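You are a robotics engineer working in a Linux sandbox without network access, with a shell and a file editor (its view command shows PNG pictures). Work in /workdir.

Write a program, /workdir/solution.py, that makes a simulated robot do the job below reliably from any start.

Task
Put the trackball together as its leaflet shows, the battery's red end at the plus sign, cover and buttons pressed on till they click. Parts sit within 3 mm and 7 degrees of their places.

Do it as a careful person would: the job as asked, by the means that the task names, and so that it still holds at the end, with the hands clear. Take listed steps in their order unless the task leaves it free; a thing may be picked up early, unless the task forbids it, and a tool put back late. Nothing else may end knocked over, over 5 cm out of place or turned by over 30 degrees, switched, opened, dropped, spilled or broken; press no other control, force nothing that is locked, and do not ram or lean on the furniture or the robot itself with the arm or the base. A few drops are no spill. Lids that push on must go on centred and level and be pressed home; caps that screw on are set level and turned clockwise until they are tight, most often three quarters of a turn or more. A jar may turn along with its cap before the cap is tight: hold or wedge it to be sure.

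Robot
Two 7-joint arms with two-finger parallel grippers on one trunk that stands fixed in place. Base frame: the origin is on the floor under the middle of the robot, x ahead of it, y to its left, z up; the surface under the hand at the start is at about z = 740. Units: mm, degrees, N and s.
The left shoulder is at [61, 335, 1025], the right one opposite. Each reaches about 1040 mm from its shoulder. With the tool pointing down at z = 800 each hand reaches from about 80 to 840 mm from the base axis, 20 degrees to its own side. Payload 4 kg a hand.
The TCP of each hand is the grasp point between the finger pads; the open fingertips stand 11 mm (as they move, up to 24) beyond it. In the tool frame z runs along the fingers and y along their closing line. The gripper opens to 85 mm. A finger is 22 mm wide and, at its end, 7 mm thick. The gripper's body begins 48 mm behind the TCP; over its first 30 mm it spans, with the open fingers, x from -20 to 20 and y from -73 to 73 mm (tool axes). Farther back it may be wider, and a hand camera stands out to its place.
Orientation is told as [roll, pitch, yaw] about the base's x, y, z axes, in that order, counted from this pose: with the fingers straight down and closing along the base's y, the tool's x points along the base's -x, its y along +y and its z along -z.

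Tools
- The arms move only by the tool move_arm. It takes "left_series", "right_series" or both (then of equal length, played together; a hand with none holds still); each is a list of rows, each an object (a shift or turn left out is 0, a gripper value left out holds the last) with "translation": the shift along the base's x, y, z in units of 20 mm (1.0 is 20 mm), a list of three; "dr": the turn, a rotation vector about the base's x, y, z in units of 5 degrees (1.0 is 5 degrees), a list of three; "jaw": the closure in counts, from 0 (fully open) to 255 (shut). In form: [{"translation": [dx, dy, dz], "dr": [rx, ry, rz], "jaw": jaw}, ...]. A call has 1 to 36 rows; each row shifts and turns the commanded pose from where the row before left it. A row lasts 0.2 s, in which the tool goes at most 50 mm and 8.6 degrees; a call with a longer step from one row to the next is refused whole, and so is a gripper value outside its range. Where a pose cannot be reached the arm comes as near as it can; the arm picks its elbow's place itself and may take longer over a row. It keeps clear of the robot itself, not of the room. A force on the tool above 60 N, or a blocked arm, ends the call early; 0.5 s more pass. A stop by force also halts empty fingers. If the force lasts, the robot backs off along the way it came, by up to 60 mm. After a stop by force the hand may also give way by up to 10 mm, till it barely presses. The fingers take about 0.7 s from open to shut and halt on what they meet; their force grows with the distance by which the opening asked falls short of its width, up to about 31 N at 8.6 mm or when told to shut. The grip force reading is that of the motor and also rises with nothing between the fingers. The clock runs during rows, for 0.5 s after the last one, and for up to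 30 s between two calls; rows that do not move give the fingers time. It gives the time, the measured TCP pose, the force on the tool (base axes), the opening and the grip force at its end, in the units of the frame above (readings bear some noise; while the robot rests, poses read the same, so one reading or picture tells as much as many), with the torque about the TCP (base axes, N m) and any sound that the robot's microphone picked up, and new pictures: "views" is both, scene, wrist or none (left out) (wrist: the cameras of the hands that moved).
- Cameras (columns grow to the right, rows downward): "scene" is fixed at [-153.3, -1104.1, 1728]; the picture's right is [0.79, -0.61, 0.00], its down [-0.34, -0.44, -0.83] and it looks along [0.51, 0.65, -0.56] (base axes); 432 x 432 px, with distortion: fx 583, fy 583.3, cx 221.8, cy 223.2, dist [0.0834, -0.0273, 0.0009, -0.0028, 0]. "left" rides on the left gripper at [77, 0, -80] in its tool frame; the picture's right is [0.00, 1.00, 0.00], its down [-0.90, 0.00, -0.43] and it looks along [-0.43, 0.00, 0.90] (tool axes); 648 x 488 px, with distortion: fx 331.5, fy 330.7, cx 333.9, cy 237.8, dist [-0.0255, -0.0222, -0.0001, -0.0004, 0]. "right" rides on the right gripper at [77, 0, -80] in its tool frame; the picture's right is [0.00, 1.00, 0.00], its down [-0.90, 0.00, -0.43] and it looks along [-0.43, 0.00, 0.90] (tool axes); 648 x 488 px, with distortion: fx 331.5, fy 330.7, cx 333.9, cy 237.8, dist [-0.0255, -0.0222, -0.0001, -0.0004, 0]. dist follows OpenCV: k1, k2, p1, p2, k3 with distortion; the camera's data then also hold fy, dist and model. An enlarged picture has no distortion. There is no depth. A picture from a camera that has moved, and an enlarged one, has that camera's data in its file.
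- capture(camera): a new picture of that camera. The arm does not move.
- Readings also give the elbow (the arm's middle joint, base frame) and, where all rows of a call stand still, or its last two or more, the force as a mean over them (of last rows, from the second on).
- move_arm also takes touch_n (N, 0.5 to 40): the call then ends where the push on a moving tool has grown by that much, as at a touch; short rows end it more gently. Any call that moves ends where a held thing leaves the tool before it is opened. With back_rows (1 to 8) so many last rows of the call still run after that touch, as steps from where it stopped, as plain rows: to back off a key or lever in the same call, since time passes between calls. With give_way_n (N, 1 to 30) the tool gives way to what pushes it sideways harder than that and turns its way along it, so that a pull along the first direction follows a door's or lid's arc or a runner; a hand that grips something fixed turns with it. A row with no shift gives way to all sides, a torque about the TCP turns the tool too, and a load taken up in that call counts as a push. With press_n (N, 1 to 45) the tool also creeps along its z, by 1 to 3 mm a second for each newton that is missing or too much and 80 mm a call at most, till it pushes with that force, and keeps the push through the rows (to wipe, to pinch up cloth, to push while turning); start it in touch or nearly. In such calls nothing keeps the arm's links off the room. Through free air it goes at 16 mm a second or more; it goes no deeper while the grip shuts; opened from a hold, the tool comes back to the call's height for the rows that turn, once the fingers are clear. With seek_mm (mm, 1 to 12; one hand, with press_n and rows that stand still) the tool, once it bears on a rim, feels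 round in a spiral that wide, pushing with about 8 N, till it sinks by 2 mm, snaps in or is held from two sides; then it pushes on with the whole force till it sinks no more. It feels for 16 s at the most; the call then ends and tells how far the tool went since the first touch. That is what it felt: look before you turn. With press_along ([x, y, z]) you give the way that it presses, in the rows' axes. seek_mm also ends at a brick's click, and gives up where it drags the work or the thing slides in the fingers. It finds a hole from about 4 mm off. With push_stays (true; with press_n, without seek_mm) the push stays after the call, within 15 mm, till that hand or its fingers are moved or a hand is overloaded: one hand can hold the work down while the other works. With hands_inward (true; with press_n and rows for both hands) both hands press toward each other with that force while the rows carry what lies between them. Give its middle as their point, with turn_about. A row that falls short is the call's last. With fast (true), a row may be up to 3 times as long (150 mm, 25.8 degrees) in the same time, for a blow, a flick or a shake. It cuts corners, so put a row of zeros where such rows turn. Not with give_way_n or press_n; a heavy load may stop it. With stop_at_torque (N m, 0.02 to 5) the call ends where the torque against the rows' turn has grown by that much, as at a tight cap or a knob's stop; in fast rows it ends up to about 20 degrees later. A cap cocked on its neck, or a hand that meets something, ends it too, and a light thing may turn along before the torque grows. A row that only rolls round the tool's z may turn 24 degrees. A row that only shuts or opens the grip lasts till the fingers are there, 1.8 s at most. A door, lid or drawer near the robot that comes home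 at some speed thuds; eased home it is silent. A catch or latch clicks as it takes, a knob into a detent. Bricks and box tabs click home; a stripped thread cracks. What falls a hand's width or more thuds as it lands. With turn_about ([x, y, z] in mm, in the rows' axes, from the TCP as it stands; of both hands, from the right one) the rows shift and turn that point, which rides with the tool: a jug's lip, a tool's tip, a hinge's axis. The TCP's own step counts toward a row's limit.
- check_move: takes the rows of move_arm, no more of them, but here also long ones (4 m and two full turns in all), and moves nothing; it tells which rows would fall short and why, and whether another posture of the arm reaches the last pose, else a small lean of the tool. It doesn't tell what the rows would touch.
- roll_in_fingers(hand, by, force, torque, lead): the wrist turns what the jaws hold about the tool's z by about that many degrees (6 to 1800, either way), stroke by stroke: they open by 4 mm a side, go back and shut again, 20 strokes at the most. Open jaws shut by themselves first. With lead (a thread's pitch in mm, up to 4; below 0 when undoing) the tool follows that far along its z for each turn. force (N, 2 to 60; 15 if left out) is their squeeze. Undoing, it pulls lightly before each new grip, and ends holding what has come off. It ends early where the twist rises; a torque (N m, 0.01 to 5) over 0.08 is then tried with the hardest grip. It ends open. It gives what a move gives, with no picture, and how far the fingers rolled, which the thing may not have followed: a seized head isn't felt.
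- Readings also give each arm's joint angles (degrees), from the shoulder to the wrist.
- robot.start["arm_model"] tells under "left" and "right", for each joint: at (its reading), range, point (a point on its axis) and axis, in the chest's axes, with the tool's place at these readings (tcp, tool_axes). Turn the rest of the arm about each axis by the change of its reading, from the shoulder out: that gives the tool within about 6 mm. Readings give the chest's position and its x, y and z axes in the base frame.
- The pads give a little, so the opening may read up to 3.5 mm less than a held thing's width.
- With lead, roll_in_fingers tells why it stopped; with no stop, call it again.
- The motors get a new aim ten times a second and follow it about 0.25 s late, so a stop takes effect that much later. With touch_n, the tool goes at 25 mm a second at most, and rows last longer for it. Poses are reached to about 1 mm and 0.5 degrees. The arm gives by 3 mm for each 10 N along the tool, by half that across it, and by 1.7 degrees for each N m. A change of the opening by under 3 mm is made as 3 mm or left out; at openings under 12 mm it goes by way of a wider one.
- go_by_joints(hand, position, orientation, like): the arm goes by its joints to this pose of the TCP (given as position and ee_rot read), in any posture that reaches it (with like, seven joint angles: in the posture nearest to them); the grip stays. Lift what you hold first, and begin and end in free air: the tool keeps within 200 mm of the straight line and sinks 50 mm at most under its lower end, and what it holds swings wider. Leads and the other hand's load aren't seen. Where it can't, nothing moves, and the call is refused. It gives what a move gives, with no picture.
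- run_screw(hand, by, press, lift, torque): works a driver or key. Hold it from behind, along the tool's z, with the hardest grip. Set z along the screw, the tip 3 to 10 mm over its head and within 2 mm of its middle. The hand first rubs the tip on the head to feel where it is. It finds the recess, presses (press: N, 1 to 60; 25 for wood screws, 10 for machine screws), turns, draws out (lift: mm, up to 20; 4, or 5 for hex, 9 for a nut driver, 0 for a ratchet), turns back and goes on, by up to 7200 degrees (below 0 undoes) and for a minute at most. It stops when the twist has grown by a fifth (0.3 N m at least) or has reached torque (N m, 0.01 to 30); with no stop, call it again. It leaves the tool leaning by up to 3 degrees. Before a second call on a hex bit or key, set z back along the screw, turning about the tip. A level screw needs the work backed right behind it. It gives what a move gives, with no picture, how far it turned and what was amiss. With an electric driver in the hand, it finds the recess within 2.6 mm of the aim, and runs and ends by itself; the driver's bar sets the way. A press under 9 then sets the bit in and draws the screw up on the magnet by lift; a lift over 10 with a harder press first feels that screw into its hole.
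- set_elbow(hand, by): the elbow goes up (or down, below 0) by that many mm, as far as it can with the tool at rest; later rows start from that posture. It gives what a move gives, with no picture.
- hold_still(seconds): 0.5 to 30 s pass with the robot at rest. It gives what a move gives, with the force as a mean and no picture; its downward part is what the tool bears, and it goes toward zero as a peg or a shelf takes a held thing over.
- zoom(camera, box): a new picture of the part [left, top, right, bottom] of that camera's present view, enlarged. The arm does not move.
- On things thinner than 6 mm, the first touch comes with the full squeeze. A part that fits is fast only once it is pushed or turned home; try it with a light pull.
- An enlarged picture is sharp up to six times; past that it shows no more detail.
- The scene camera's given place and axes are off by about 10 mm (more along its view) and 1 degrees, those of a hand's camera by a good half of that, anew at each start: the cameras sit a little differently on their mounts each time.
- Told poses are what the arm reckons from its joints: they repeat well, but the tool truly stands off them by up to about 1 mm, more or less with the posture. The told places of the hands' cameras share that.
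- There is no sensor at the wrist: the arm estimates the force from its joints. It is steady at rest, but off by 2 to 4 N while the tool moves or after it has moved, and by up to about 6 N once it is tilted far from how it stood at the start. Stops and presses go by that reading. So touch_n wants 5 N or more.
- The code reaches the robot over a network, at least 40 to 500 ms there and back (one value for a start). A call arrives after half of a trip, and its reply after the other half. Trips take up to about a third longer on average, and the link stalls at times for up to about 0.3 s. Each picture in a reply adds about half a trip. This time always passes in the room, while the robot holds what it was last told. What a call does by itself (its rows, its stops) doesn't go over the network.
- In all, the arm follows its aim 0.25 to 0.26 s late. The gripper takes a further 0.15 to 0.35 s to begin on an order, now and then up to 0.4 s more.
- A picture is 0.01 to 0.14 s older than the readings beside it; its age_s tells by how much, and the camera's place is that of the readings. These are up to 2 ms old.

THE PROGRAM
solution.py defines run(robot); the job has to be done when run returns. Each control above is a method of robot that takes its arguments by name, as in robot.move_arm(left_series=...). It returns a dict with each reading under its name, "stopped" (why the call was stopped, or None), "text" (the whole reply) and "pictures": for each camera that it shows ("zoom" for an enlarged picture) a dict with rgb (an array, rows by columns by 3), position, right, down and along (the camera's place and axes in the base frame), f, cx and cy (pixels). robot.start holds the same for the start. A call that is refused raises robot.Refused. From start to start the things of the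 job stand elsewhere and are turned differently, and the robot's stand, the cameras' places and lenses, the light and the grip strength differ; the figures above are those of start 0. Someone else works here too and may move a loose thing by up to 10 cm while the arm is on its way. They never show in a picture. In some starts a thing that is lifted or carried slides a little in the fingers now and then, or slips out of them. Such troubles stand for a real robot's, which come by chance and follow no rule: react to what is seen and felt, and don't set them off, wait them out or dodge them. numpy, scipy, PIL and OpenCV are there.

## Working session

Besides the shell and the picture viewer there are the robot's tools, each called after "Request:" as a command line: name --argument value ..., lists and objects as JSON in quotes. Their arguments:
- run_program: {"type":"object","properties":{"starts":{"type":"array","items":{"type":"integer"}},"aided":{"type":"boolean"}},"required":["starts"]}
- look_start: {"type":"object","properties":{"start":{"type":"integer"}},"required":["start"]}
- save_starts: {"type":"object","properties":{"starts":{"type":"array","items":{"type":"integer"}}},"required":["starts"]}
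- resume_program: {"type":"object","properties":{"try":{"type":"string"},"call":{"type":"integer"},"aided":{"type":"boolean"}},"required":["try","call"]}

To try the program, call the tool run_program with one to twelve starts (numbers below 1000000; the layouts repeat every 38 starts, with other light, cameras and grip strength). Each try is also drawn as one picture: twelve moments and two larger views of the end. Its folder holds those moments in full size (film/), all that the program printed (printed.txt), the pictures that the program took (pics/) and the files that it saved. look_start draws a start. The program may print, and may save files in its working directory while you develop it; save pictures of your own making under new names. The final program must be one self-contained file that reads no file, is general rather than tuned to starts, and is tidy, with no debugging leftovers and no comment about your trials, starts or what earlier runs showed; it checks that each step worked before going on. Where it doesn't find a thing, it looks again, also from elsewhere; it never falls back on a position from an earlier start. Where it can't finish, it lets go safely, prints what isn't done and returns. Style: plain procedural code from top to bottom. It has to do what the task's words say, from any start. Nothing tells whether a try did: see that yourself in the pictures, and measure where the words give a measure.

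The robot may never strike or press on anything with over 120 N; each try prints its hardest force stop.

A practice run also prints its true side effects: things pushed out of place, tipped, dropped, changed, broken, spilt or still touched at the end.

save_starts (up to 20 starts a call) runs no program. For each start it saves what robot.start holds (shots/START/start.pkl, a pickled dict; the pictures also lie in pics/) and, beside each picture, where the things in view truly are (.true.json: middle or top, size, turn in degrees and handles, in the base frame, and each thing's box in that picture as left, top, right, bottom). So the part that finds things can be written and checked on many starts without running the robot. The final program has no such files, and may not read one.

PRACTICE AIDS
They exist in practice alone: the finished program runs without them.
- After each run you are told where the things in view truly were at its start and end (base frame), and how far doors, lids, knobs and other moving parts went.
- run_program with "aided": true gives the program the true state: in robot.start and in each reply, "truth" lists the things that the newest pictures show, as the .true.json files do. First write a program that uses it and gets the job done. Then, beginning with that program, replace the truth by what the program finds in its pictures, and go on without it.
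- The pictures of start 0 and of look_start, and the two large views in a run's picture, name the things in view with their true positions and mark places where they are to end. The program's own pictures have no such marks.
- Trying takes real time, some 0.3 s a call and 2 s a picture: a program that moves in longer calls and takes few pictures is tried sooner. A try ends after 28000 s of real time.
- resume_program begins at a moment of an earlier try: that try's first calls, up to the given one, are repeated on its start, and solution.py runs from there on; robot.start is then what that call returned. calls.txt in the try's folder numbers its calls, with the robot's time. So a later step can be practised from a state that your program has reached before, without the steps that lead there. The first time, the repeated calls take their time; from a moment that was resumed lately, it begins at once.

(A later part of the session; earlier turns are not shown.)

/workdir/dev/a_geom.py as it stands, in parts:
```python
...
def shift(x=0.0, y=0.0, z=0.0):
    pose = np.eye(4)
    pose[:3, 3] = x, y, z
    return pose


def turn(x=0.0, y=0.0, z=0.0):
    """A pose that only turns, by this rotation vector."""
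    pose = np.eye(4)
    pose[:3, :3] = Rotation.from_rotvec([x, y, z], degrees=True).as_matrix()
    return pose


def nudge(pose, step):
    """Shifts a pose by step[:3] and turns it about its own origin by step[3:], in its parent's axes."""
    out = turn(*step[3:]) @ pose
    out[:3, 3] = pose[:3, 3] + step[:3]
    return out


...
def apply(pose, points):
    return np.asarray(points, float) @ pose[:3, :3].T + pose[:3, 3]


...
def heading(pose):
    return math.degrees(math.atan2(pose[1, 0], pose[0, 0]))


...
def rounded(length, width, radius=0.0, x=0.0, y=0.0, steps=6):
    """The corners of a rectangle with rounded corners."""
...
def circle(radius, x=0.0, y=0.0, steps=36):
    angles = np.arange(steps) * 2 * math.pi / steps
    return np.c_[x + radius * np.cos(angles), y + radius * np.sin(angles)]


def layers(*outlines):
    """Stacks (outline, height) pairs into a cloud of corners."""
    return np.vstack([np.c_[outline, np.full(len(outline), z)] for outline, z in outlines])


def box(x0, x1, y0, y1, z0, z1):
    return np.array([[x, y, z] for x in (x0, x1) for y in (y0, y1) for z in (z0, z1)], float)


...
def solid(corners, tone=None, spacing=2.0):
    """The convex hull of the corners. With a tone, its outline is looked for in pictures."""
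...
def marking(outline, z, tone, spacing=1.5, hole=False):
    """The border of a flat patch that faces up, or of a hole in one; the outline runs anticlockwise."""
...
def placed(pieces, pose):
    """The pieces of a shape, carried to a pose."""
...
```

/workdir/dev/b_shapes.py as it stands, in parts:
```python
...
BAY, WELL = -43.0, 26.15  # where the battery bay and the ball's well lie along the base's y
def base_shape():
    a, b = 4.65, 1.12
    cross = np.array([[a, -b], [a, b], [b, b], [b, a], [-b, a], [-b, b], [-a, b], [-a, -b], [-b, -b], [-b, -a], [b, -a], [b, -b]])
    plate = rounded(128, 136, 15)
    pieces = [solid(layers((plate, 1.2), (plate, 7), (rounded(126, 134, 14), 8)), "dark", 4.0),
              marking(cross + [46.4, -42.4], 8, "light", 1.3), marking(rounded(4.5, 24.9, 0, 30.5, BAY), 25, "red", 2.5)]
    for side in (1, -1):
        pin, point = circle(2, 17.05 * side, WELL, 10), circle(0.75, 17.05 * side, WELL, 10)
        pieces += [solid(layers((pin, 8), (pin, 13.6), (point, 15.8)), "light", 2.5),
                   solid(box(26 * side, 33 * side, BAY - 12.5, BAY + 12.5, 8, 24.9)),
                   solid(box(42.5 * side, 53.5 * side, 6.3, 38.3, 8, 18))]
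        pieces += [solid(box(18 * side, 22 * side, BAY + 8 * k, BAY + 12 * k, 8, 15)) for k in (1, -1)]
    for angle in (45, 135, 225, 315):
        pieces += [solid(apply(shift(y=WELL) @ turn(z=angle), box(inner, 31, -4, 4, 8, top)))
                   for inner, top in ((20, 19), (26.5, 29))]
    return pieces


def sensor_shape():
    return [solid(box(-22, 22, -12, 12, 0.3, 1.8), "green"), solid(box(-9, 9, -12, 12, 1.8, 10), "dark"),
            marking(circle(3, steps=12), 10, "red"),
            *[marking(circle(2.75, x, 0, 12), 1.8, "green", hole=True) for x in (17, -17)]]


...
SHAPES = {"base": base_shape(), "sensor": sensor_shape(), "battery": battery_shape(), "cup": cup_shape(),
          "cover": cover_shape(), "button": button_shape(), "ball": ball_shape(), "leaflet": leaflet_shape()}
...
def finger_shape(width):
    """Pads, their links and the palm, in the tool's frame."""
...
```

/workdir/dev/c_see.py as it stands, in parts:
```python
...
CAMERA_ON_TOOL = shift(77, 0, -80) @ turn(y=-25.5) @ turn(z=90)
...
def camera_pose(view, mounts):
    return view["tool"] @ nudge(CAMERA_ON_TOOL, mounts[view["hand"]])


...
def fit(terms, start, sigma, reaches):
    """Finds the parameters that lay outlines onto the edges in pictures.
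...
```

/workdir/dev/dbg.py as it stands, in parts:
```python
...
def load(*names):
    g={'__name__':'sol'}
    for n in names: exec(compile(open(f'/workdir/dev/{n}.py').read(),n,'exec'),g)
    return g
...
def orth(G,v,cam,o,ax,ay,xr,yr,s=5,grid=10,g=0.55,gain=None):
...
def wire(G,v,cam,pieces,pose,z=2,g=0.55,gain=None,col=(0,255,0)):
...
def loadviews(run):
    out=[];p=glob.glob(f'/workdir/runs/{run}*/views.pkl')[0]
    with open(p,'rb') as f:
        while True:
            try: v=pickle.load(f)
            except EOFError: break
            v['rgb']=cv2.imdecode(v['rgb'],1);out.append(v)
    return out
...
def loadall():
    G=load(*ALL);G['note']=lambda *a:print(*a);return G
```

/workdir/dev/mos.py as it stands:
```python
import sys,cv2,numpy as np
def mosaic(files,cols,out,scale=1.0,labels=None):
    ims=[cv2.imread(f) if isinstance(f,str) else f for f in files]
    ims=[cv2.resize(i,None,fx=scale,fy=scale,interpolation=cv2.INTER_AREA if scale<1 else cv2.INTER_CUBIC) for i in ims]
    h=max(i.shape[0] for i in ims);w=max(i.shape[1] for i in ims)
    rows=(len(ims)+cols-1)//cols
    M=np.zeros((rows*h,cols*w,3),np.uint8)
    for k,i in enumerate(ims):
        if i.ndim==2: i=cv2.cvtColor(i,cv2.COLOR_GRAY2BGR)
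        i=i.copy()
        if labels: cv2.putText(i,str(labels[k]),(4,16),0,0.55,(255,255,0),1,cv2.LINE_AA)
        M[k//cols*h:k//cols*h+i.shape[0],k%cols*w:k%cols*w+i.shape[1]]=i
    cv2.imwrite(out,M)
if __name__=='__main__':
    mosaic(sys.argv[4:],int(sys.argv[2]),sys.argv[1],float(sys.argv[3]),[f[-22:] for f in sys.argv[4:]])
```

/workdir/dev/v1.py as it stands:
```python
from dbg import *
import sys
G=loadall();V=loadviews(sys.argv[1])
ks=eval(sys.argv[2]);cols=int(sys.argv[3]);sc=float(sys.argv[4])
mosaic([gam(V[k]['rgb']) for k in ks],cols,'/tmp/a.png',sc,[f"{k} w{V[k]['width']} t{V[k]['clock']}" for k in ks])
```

```bash
cd /workdir/dev && python3 - <<'EOF'
s=open('b_shapes.py').read()
a=s.index('    plate = rounded(128');b=s.index('def sensor_shape')
s=s[:a]+'''    plate = rounded(128, 136, 15)
    pieces = [solid(layers((plate, 1.2), (plate, 9), (rounded(126, 134, 14), 10)), "dark", 4.0),
              marking(cross + [46.4, -42.4], 10.1, "light", 1.3), marking(rounded(4.5, 24.9, 0, 30.5, BAY), 27, "red", 2.5)]
    for side in (1, -1):
        pin, point = circle(2, 17.05 * side, WELL, 10), circle(0.75, 17.05 * side, WELL, 10)
        pieces += [solid(layers((pin, 10), (pin, 15.6), (point, 17.8)), "light", 2.5),
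                   solid(box(26 * side, 33 * side, BAY - 12.5, BAY + 12.5, 10, 26.9)),
                   solid(box(42.5 * side, 53.5 * side, 6.3, 38.3, 10, 20))]
        pieces += [solid(box(18 * side, 22 * side, BAY + 8 * k, BAY + 12 * k, 10, 17)) for k in (1, -1)]
    for angle in (45, 135, 225, 315):
        pieces += [solid(apply(shift(y=WELL) @ turn(z=angle), box(inner, 31, -4, 4, 10, top)))
                   for inner, top in ((20, 21), (26.5, 29))]
    return pieces


'''+s[b:]
open('b_shapes.py','w').write(s)
EOF
cat > v4.py <<'EOF'
from dbg import *
G=loadall();V=loadviews('013')
globals().update({k:G[k] for k in G if not k.startswith('__')})
v0=V[14];L={ (p['kind']):p['pose'] for p in v0['loose']}
L['battery']=shift(*L['battery'][:2,3],751)@turn(z=heading(L['battery']));L['sensor'][2,3]=740;L['ball'][2,3]=762
bt=[p['pose'] for p in v0['loose'] if p['kind']=='button']
for b in bt:b[2,3]=747
base=v0['base']
OUT={}
def run(hand,groups):
    terms=[];n=6;names=[];sig=[5,5,5,1,1,1]
    for name,pieces,pose,ks,s in groups:
        for k in ks:
            v=V[k]
            if v['hand']!=hand: continue
            terms.append((v,pieces,lambda p,v=v,n=n,pose=pose:(v['tool']@nudge(CAMERA_ON_TOOL,p[:6]),nudge(pose,p[n:n+6])),placed(finger_shape(85),v['tool'])))
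        names.append((name,n,pose));n+=6;sig+=s
    p,cov,c=fit(terms,np.r_[v0['mounts'][hand],np.zeros(n-6)],sig,[4,3,2,1.5,1,1,1])
    print(hand,p[:6],'was',v0['mounts'][hand],np.sqrt(np.diag(cov))[:6],c[:,1].sum()/c[:,0].sum())
    OUT[hand]=p[:6]
    for name,n,pose in names: print(name,nudge(pose,p[n:n+6])[:3,3],p[n:n+6]);OUT[hand,name]=nudge(pose,p[n:n+6])
    return p
f=[5,5,5,.01,.01,3];g=[5,5,.01,.01,.01,3]
bk=list(range(0,14))+list(range(124,133))
run('left',[('sensor',SHAPES['sensor'],L['sensor'],range(77,94),f),('battery',SHAPES['battery'],L['battery'],range(94,107),f),('cup',SHAPES['cup'],L['cup'],range(107,124),f),
 ('base',SHAPES['base'],base,bk,g)])
run('right',[('ball',SHAPES['ball'],L['ball'],range(14,27),f),('b1',SHAPES['button'],bt[1],range(27,43),f),('cover',SHAPES['cover'],L['cover'],range(43,60),f),('b2',SHAPES['button'],bt[0],range(60,77),f),
 ('base',SHAPES['base'],base,bk,g)])
pickle.dump(OUT,open('/tmp/scan013.pkl','wb'))
EOF
python3 v4.py
cat > v5.py <<'EOF'
from dbg import *
G=loadall();V=loadviews('013');O=pickle.load(open('/tmp/scan013.pkl','rb'))
globals().update({k:G[k] for k in G if not k.startswith('__')})
b=O['left','base'];ims=[];lab=[]
for (cx,cy,z,w,h,ks) in [(-48,22,20,12,22,[124,128,130,132]),(48,22,20,12,22,[125,128,130,124])]:
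  for k in ks:
    v=V[k];cam=camera_pose(v,O)
    ims.append(orth(G,v,cam,apply(b,[0,0,z]),b[:3,0],b[:3,1],(cx-w,cx+w),(cy-h,cy+h),s=9,grid=4,gain=3.5));lab.append('')
mosaic(ims,8,'/tmp/a.png',1.0)
EOF
python3 v5.py
```

```text
left [-0.85  5.05 -8.16 -0.13  0.4  -0.66] was [-0.83  4.76 -6.52 -0.23  0.35 -0.67] [0.08 0.07 0.07 0.02 0.03 0.03] 0.8570380335086217
sensor [574.14 114.4  740.12] [-0.13  0.06  0.12  0.    0.    0.57]
battery [646.63 125.31 751.6 ] [ 0.01 -0.06  0.6  -0.   -0.   -1.31]
cup [534.67 205.87 741.14] [ 0.16 -0.31  1.14  0.   -0.   -0.02]
base [624.05   0.98 740.01] [-0.42 -0.1   0.    0.    0.   -0.08]
right [-1.47  1.62 -0.02  0.1  -0.67  0.19] was [-1.57  2.33  2.86  0.19 -0.77  0.31] [0.09 0.08 0.09 0.02 0.03 0.03] 0.8331819557977597
ball [ 680.74 -199.25  763.64] [-0.31  0.07  1.64  0.   -0.    0.18]
b1 [ 614.13 -155.15  747.15] [ 0.35  0.06  0.15 -0.   -0.    0.42]
cover [ 528.81 -131.63  740.23] [ 0.29  0.21  0.23 -0.    0.    0.16]
b2 [ 614.46 -111.08  747.23] [ 0.46 -0.16  0.23 -0.    0.    0.24]
base [624.7    0.4  740.01] [ 0.23 -0.68  0.   -0.    0.   -0.1 ]
```

View /tmp/a.png

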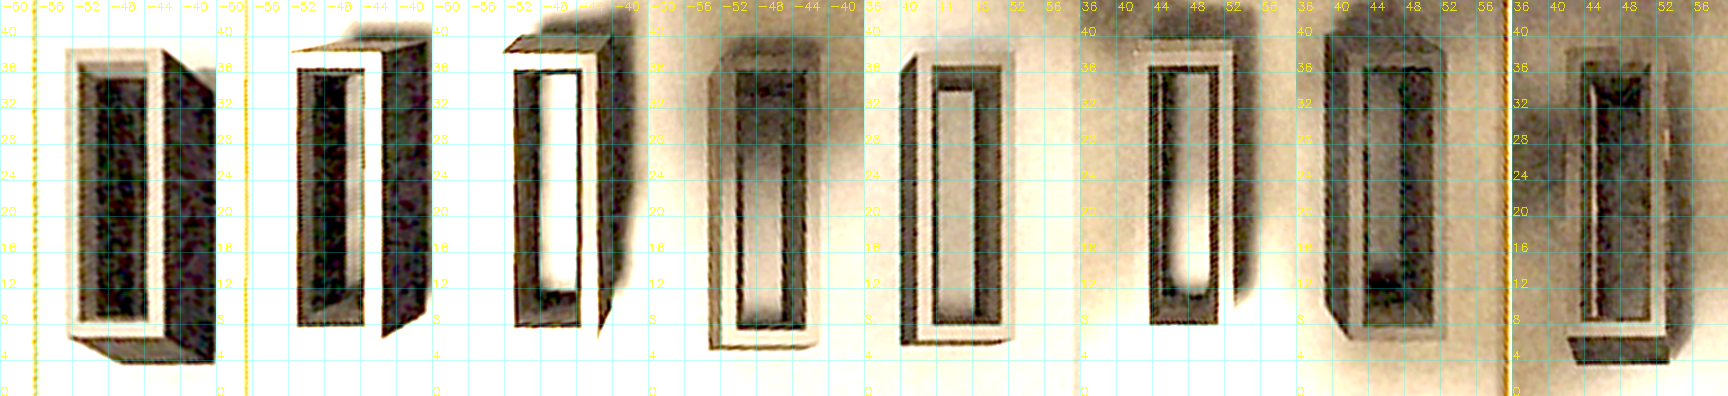

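```bash
cd /workdir/dev && cat > v6.py <<'EOF'
from dbg import *
import sys
G=loadall();V=loadviews('013');O=pickle.load(open('/tmp/scan013.pkl','rb'))
globals().update({k:G[k] for k in G if not k.startswith('__')})
T={'cup':('left','cup',range(107,124),740),'cover':('right','cover',range(43,60),740),'button':('right','b1',range(27,43),747),'ball':('right','ball',range(14,27),762),'battery':('left','battery',range(94,107),751),'sensor':('left','sensor',range(77,94),740)}
ims=[];lab=[]
for kind in sys.argv[1:]:
    h,n,ks,z=T[kind];pose=O[h,n].copy();pose[2,3]=z
    ks=sorted(ks,key=lambda k:-camera_pose(V[k],O)[2,2])
    for k in ks[:4]+ks[-2:]:
        v=V[k];cam=camera_pose(v,O)
        ims.append(wire(G,v,cam,SHAPES[kind],pose,z=1.5,g=0.6)[60:-60,130:-130]);lab.append(k)
mosaic(ims,3,'/tmp/a.png',0.85,lab)
EOF
python3 v6.py cup cover
```

```text
(no output)
```

View /tmp/a.png

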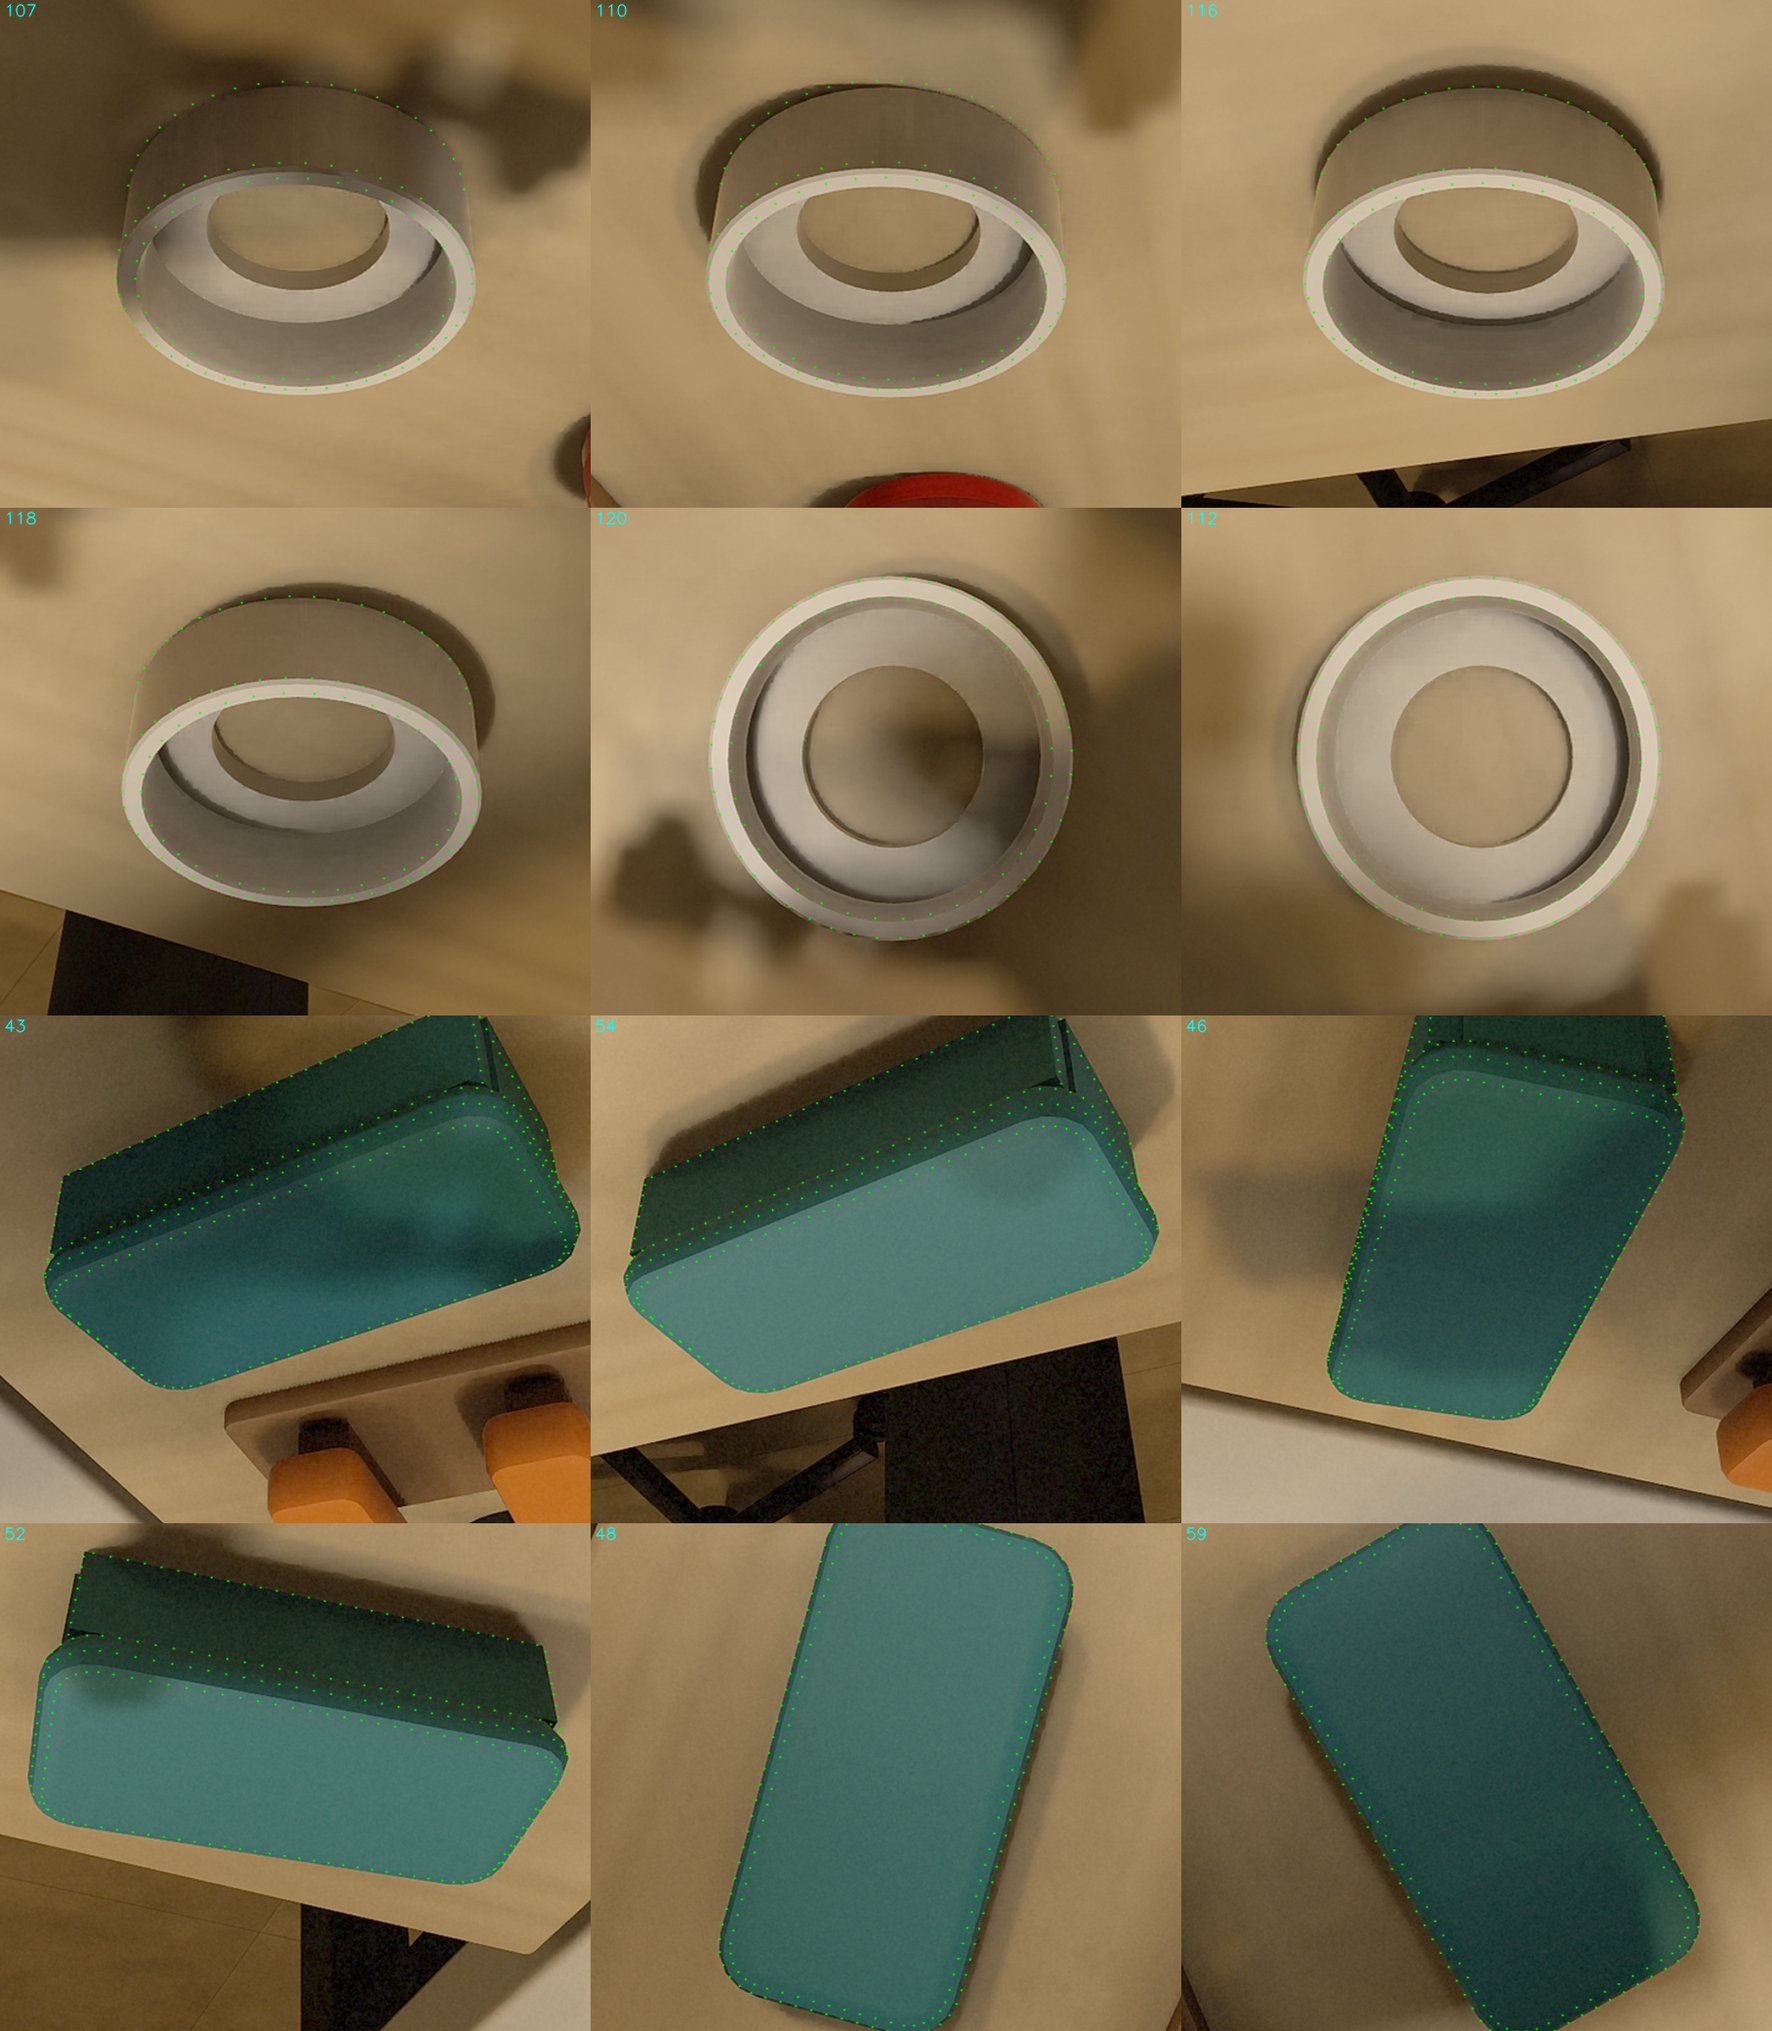

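```bash
cd /workdir/dev && sed -i 's/for k in ks\[:4\]+ks\[-2:\]/for k in ks[:3]+ks[-1:]/; s/mosaic(ims,3,\(.*\),0.85/mosaic(ims,4,\1,0.65/' v6.py && python3 v6.py button ball battery sensor
```

```text
(no output)
```

View /tmp/a.png

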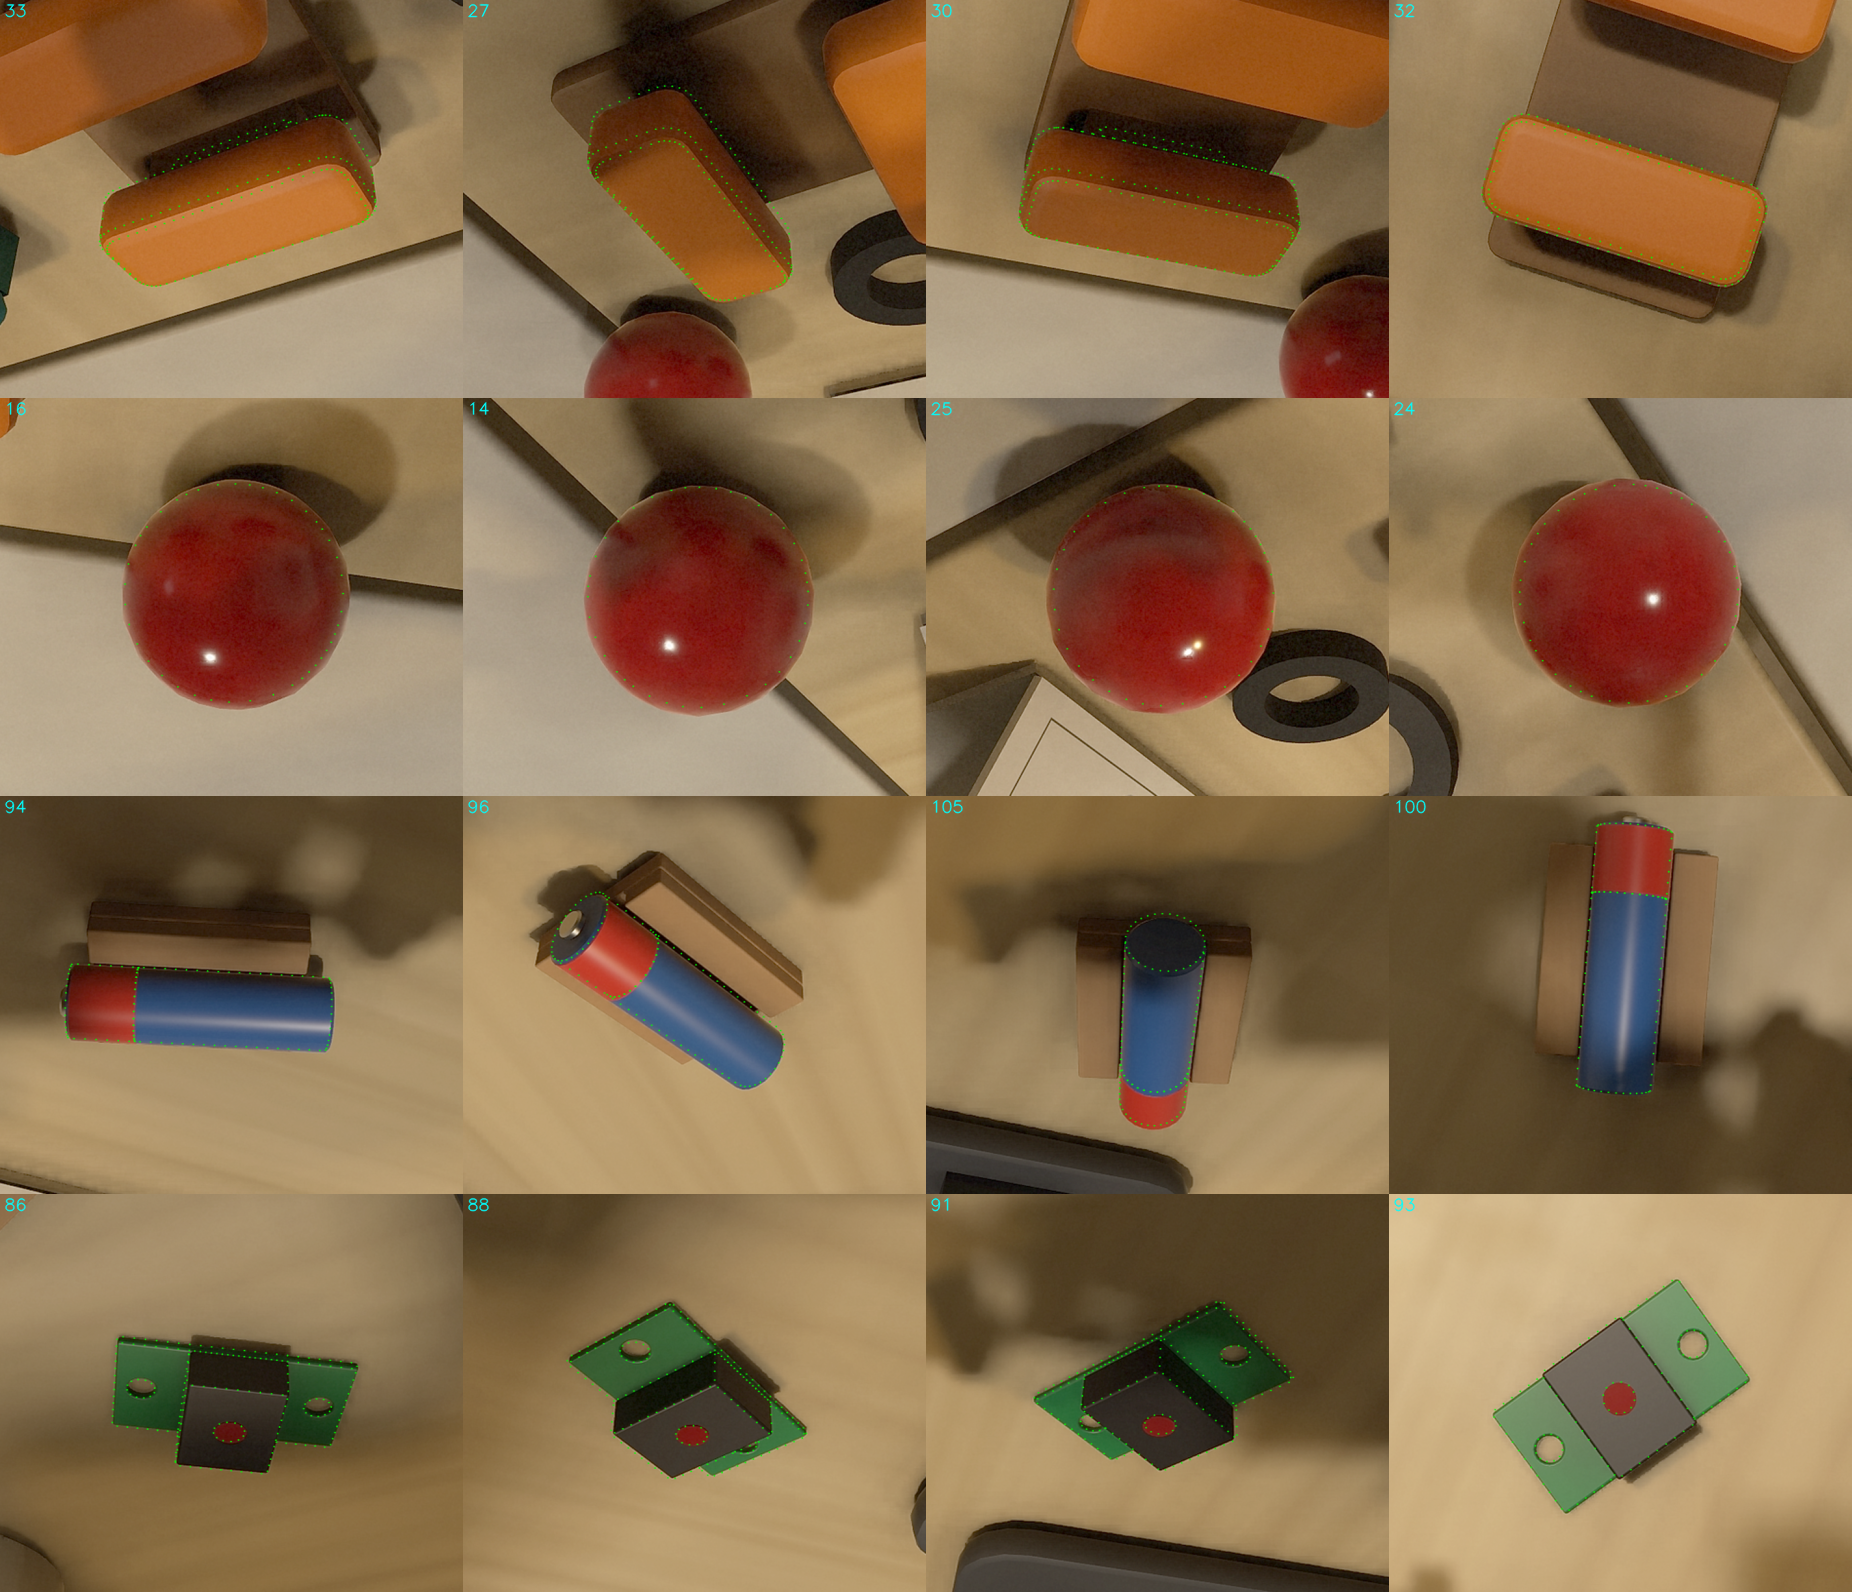

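```bash
cd /workdir && cat > solution.py <<'EOF'
def show(tag, r):
    print(tag, r["clock"], r["right_position"], r["right_ee_rot"], r["right_ft_force"], r.get("right_mean force"), r["right_wrist_torque"], r["right_grip_width"], r.get("heard"), r["stopped"])
def run(robot):
    show("start", robot.start)
    for f in (10, 15, 20, 25, 30, 35, 40, 45):
        show(f, robot.move_arm(right_series=[{}] * 8, press_n=f, press_along=[0, 0, -1]))
        show("  hold", robot.hold_still(seconds=0.5))
    print(robot.hold_still(seconds=0.5)["text"])
    robot.capture(camera="right")
EOF
```

```text
(no output)
```

Request:
resume_program --try "013_start2" --call 406

```text
start 2: the program ran to its end; ended at 639 s after 18 calls; force stops 0; side effects: tb button is still touched; picture: runs/014_start2/film.png
truly, at the start (base frame, mm): trackball base middle [625.0, 0.0, 754.0], turned -84.0 degrees; sensor board middle [575.0, 114.0, 745.0], turned -121.0 degrees; blue battery middle [647.0, 125.0, 751.0], turned -68.0 degrees; bearing cup middle [536.0, 205.0, 748.0], turned 121.0 degrees; trackball ball middle [681.0, -199.0, 762.0], turned 100.0 degrees; palm cover middle [529.0, -132.0, 752.0], turned -83.0 degrees; click button middle [614.0, -111.0, 758.0], turned -90.0 degrees; click button middle [614.0, -155.0, 758.0], turned -90.0 degrees; wax tin middle [551.0, 305.0, 758.0], turned -90.0 degrees; oil bottle middle [551.0, 378.0, 778.0], turned -90.0 degrees; card cradle middle [647.0, 125.0, 744.0], turned -68.0 degrees; green damper box middle [546.0, -335.0, 758.0], turned -93.0 degrees; red spring box middle [451.0, -335.0, 758.0], turned -85.0 degrees; polish bottle middle [551.0, 445.0, 793.0], turned -90.0 degrees; button holder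 middle [614.0, -133.0, 747.0], turned -90.0 degrees; yellow switch box middle [356.0, -335.0, 758.0], turned -98.0 degrees
truly, at the end (base frame, mm): trackball base middle [626.0, 1.0, 754.0], turned -84.0 degrees; sensor board middle [651.0, 3.0, 755.0], turned -85.0 degrees; blue battery middle [583.0, -4.0, 757.0], turned -84.0 degrees; bearing cup middle [652.0, 3.0, 769.0], turned -174.0 degrees; trackball ball middle [681.0, -199.0, 762.0], turned 100.0 degrees; palm cover middle [583.0, -4.0, 763.0], turned 95.0 degrees; click button middle [643.0, 49.0, 762.0], turned -85.0 degrees; click button middle [652.0, -44.0, 763.0], turned 96.0 degrees; card cradle middle [648.0, 125.0, 744.0], turned -68.0 degrees; trackball leaflet middle [834.0, 34.0, 873.0], turned -91.0 degrees; ball stand middle [681.0, -131.0, 744.0], turned -90.0 degrees; button holder middle [613.0, -133.0, 747.0], turned -91.0 degrees; wax tin middle [551.0, 305.0, 758.0], turned -90.0 degrees; polish bottle middle [551.0, 445.0, 793.0], turned -90.0 degrees; oil bottle middle [551.0, 378.0, 778.0], turned -90.0 degrees; care box middle [751.0, 365.0, 755.0], turned -90.0 degrees
truly, parts that move: brown carton left bottom flap turns from 90 (shut) to 0 (open) degrees: 0 at the start, 0 to 0 on the way, 0 at the end
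8] [-5.48, -3.35, 14.07] [-0.4, 0.43, -0.06] 51.8 None None
  hold 616.7 [642.5, 49.4, 780.4] [0.2, -0.1, 95.6] [-5.6, -3.5, 14.9] [-5.68, -3.52, 14.82] [-0.39, 0.42, -0.06] 51.8 None None
20 618.9 [642.6, 49.5, 780.3] [0.1, -0.1, 95.6] [-7.8, -4.8, 20.2] [-7.71, -4.84, 19.35] [-0.46, 0.47, -0.05] 51.8 None None
  hold 620.1 [642.7, 49.5, 780.3] [0.1, -0.1, 95.6] [-7.8, -5.0, 20.1] [-7.9, -4.97, 20.11] [-0.43, 0.48, -0.07] 51.8 None None
25 622.3 [642.8, 49.6, 780.3] [0.1, -0.1, 95.6] [-9.7, -6.3, 24.1] [-9.71, -6.19, 24.08] [-0.48, 0.52, -0.07] 51.8 None None
  hold 623.5 [642.8, 49.6, 780.2] [0.1, -0.1, 95.6] [-9.8, -6.2, 24.1] [-9.73, -6.18, 24.2] [-0.47, 0.5, -0.07] 51.8 None None
30 625.7 [643.0, 49.6, 780.5] [0.0, -0.1, 95.6] [-12.1, -7.7, 29.5] [-11.88, -7.65, 29.17] [-0.53, 0.52, -0.08] 51.8 None None
  hold 626.9 [643.0, 49.6, 780.5] [0.0, -0.1, 95.6] [-11.7, -7.5, 29.5] [-11.91, -7.65, 29.5] [-0.55, 0.57, -0.09] 51.8 None None
35 629.2 [643.2, 49.7, 780.4] [0.0, -0.1, 95.6] [-14.0, -9.1, 34.8] [-13.83, -8.96, 34.03] [-0.57, 0.61, -0.09] 51.8 None None
  hold 630.3 [643.2, 49.8, 780.4] [0.0, -0.1, 95.6] [-13.9, -8.9, 34.6] [-13.92, -9.01, 34.73] [-0.6, 0.61, -0.07] 51.8 None None
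40 632.5 [643.3, 49.8, 780.3] [0.0, -0.2, 95.6] [-14.0, -8.8, 40.2] [-13.93, -8.85, 39.01] [-0.62, 0.75, -0.07] 51.8 None None
  hold 633.7 [643.3, 49.8, 780.3] [0.0, -0.2, 95.5] [-14.0, -9.0, 40.1] [-14.04, -8.93, 40.1] [-0.6, 0.73, -0.09] 51.8 None None
45 635.9 [643.4, 50.1, 779.4] [0.1, -0.3, 95.6] [-15.3, -9.7, 44.9] [-15.22, -9.71, 44.08] [-0.65, 0.88, -0.08] 51.8 None None
  hold 637.1 [643.5, 50.1, 779.3] [0.1, -0.3, 95.6] [-15.1, -9.6, 45.0] [-15.19, -9.59, 44.93] [-0.64, 0.92, -0.08] 51.8 None None
clock: 638.3
left_position: [378.2, 470.9, 1050.4]
left_ee_rot: [-0.1, 0.3, 54.9]
left_ft_force: [-1.3, 0.5, -0.2]
left_mean force: [-1.34, 0.44, -0.2]
left_wrist_torque: [-0.29, -0.23, -0.1]
left_grip_width: 84.2
left_grip_force: 0.1
left_joint angles: [-50.4, 8.3, -30.2, 98.1, 4.1, 75.0, 144.6]
left_elbow: [92.0, 379.1, 1441.9]
right_position: [643.5, 50.1, 779.3]
right_ee_rot: [0.1, -0.3, 95.6]
right_ft_force: [-15.0, -9.5, 44.9]
right_mean force: [-15.1, -9.5, 44.86]
right_wrist_torque: [-0.66, 0.9, -0.07]
right_grip_width: 51.8
right_grip_force: 43.4
right_joint angles: [30.8, 70.0, -7.7, 35.5, 7.1, 74.8, -119.8]
right_elbow: [401.9, -132.0, 1169.8]
chest position: [-1.4, -0.3, 1024.9]
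chest axes: [[1.0, 0.0, 0.0013], [0.0, 1.0, 0.0003], [-0.0013, -0.0003, 1.0]]
```

```bash
cd /workdir && head -5 runs/014_start2/printed.txt; cat runs/014_start2/calls.txt | tail -22 | head -8; cd dev; python3 v1.py 013 "[170,171,172,177,178,179,180]" 4 0.75
```

```text
start 609.8 [642.4, 49.3, 782.5] [0.5, -0.1, 95.5] [-1.2, -0.8, 1.5] None [-0.22, 0.31, -0.06] 51.8 None None
10 612.1 [642.4, 49.3, 780.5] [0.2, -0.1, 95.6] [-3.7, -2.0, 10.1] [-3.47, -1.88, 8.07] [-0.36, 0.37, -0.06] 51.8 None None
  hold 613.3 [642.4, 49.3, 780.5] [0.2, -0.1, 95.6] [-3.7, -2.1, 9.6] [-3.57, -2.11, 9.6] [-0.36, 0.37, -0.05] 51.8 None None
15 615.5 [642.5, 49.4, 780.4] [0.2, -0.1, 95.6] [-5.7, -3.5, 14.8] [-5.48, -3.35, 14.07] [-0.4, 0.43, -0.06] 51.8 None None
  hold 616.7 [642.5, 49.4, 780.4] [0.2, -0.1, 95.6] [-5.6, -3.5, 14.9] [-5.68, -3.52, 14.82] [-0.39, 0.42, -0.06] 51.8 None None
403 607.4 s zoom
404 608.3 s move_arm
405 609.6 s move_arm
406 609.8 s capture
407 612.1 s move_arm
408 613.3 s hold_still
409 615.5 s move_arm
410 616.7 s hold_still
```

View /tmp/a.png

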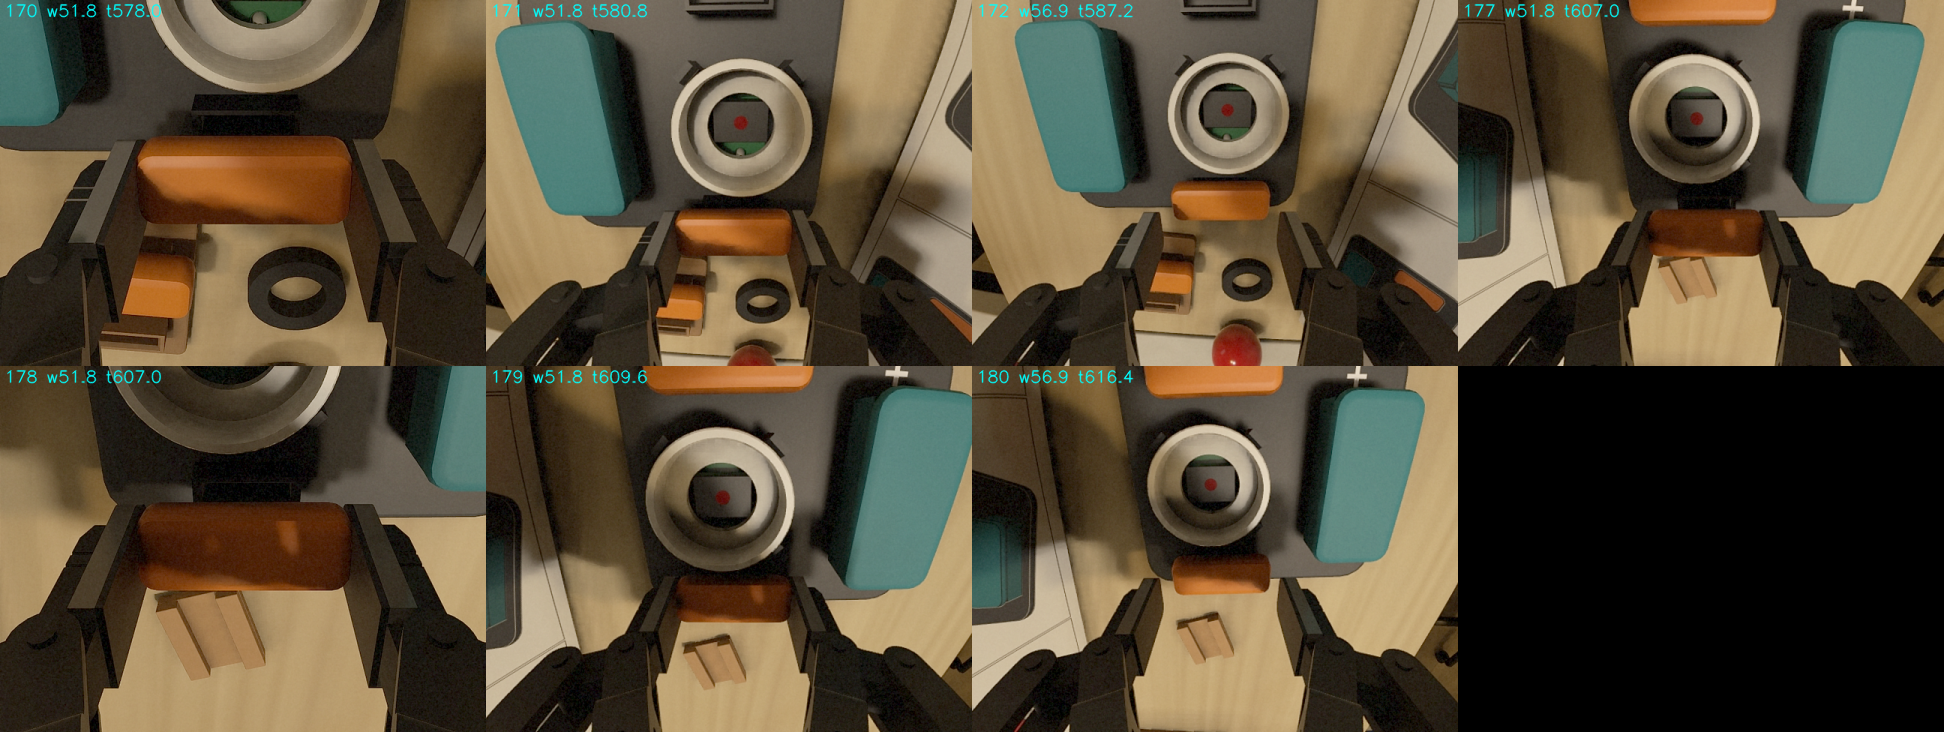

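```bash
cd /workdir && cat > solution.py <<'EOF'
def show(tag, r):
    print(tag, r["clock"], r["right_position"], r["right_ee_rot"], r["right_ft_force"], r.get("right_mean force"), r["right_wrist_torque"], r["right_grip_width"], r.get("heard"), r["stopped"])
def run(robot):
    show("start", robot.start)
    for k in range(8):
        show(k, robot.move_arm(right_series=[{"translation": [0, 0, 0.1]}, {}, {}]))
    robot.capture(camera="right")
EOF
```

```text
(no output)
```

Request:
resume_program --try "013_start2" --call 407

```text
start 2: the program ran to its end; ended at 623 s after 9 calls; force stops 0; side effects: tb button is still touched; picture: runs/015_start2/film.png
truly, at the start (base frame, mm): trackball base middle [625.0, 0.0, 754.0], turned -84.0 degrees; sensor board middle [575.0, 114.0, 745.0], turned -121.0 degrees; blue battery middle [647.0, 125.0, 751.0], turned -68.0 degrees; bearing cup middle [536.0, 205.0, 748.0], turned 121.0 degrees; trackball ball middle [681.0, -199.0, 762.0], turned 100.0 degrees; palm cover middle [529.0, -132.0, 752.0], turned -83.0 degrees; click button middle [614.0, -111.0, 758.0], turned -90.0 degrees; click button middle [614.0, -155.0, 758.0], turned -90.0 degrees; wax tin middle [551.0, 305.0, 758.0], turned -90.0 degrees; oil bottle middle [551.0, 378.0, 778.0], turned -90.0 degrees; card cradle middle [647.0, 125.0, 744.0], turned -68.0 degrees; green damper box middle [546.0, -335.0, 758.0], turned -93.0 degrees; red spring box middle [451.0, -335.0, 758.0], turned -85.0 degrees; polish bottle middle [551.0, 445.0, 793.0], turned -90.0 degrees; button holder middle [614.0, -133.0, 747.0], turned -90.0 degrees; yellow switch box middle [356.0, -335.0, 758.0], turned -98.0 degrees
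truly, at the end (base frame, mm): trackball base middle [625.0, 0.0, 754.0], turned -84.0 degrees; sensor board middle [651.0, 3.0, 755.0], turned -84.0 degrees; bearing cup middle [651.0, 2.0, 769.0], turned -174.0 degrees; trackball ball middle [681.0, -199.0, 762.0], turned 100.0 degrees; palm cover middle [582.0, -4.0, 763.0], turned 95.0 degrees; click button middle [643.0, 48.0, 763.0], turned -85.0 degrees; click button middle [652.0, -44.0, 763.0], turned 96.0 degrees; card cradle middle [648.0, 125.0, 744.0], turned -68.0 degrees; trackball leaflet middle [834.0, 34.0, 873.0], turned -91.0 degrees; ball stand middle [681.0, -131.0, 744.0], turned -90.0 degrees; button holder middle [613.0, -133.0, 747.0], turned -91.0 degrees; wax tin middle [551.0, 305.0, 758.0], turned -90.0 degrees; polish bottle middle [551.0, 445.0, 793.0], turned -90.0 degrees; oil bottle middle [551.0, 378.0, 778.0], turned -90.0 degrees; care box middle [751.0, 365.0, 755.0], turned -90.0 degrees; green damper box middle [546.0, -335.0, 758.0], turned -93.0 degrees
start 612.5 [642.6, 49.6, 780.1] [0.0, -0.1, 95.6] [-13.5, -9.0, 32.0] [-10.83, -7.17, 25.07] [-0.44, 0.34, 0.04] 51.8 None None
0 613.8 [642.6, 49.7, 780.1] [0.1, 0.0, 95.4] [-12.0, -7.0, 31.6] [-12.04, -7.08, 31.22] [-0.53, 0.36, 0.09] 51.8 None None
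1 615.0 [642.7, 49.7, 780.1] [0.1, 0.0, 95.4] [-11.6, -6.7, 29.5] [-11.66, -6.77, 29.64] [-0.56, 0.37, 0.09] 51.8 None None
2 616.3 [642.8, 49.7, 780.1] [0.1, 0.0, 95.4] [-10.7, -5.8, 26.9] [-10.62, -6.04, 27.11] [-0.54, 0.33, 0.09] 51.8 None None
3 617.6 [642.8, 49.8, 780.2] [0.2, 0.0, 95.4] [-9.7, -5.3, 24.4] [-9.53, -5.29, 24.55] [-0.47, 0.27, 0.08] 51.8 None None
4 618.8 [642.8, 49.8, 780.2] [0.2, 0.0, 95.4] [-8.3, -4.6, 21.8] [-8.36, -4.54, 21.87] [-0.47, 0.29, 0.07] 51.8 None None
5 620.1 [642.8, 49.8, 780.2] [0.2, 0.0, 95.4] [-7.4, -3.7, 19.2] [-7.27, -3.79, 19.33] [-0.44, 0.25, 0.08] 51.8 None None
6 621.3 [642.8, 49.8, 780.3] [0.2, 0.0, 95.4] [-6.2, -3.0, 16.6] [-6.22, -3.04, 16.79] [-0.41, 0.24, 0.08] 51.8 None None
7 622.6 [642.8, 49.8, 780.3] [0.3, 0.0, 95.4] [-5.0, -2.2, 14.1] [-5.14, -2.28, 14.22] [-0.39, 0.26, 0.07] 51.8 None None
```

```bash
cd /workdir && cat > solution.py <<'EOF'
def show(tag, r):
    print(tag, r["clock"], r["right_position"], r["right_ee_rot"], r["right_ft_force"], r["right_grip_width"], r.get("heard"), r["stopped"])
def run(robot):
    show("start", robot.start)
    for k in range(10):
        show(k, robot.move_arm(right_series=[{"translation": [0, 0, 0.2]}, {}, {}]))
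    robot.capture(camera="right")
EOF
cd dev; python3 - <<'EOF'
from dbg import *
V=loadviews('013')
for k in (163,164,171,172,179,180): print(k,V[k]['tool'][:3,3],V[k]['width'])
EOF
```

```text
163 [581.71  -3.57 787.48] 38.2
164 [580.89  -4.74 811.38] 43.6
171 [652.55 -46.55 788.11] 51.8
172 [652.36 -48.71 805.71] 56.9
179 [642.39  49.12 782.54] 51.8
180 [642.93  50.01 803.4 ] 56.9
```

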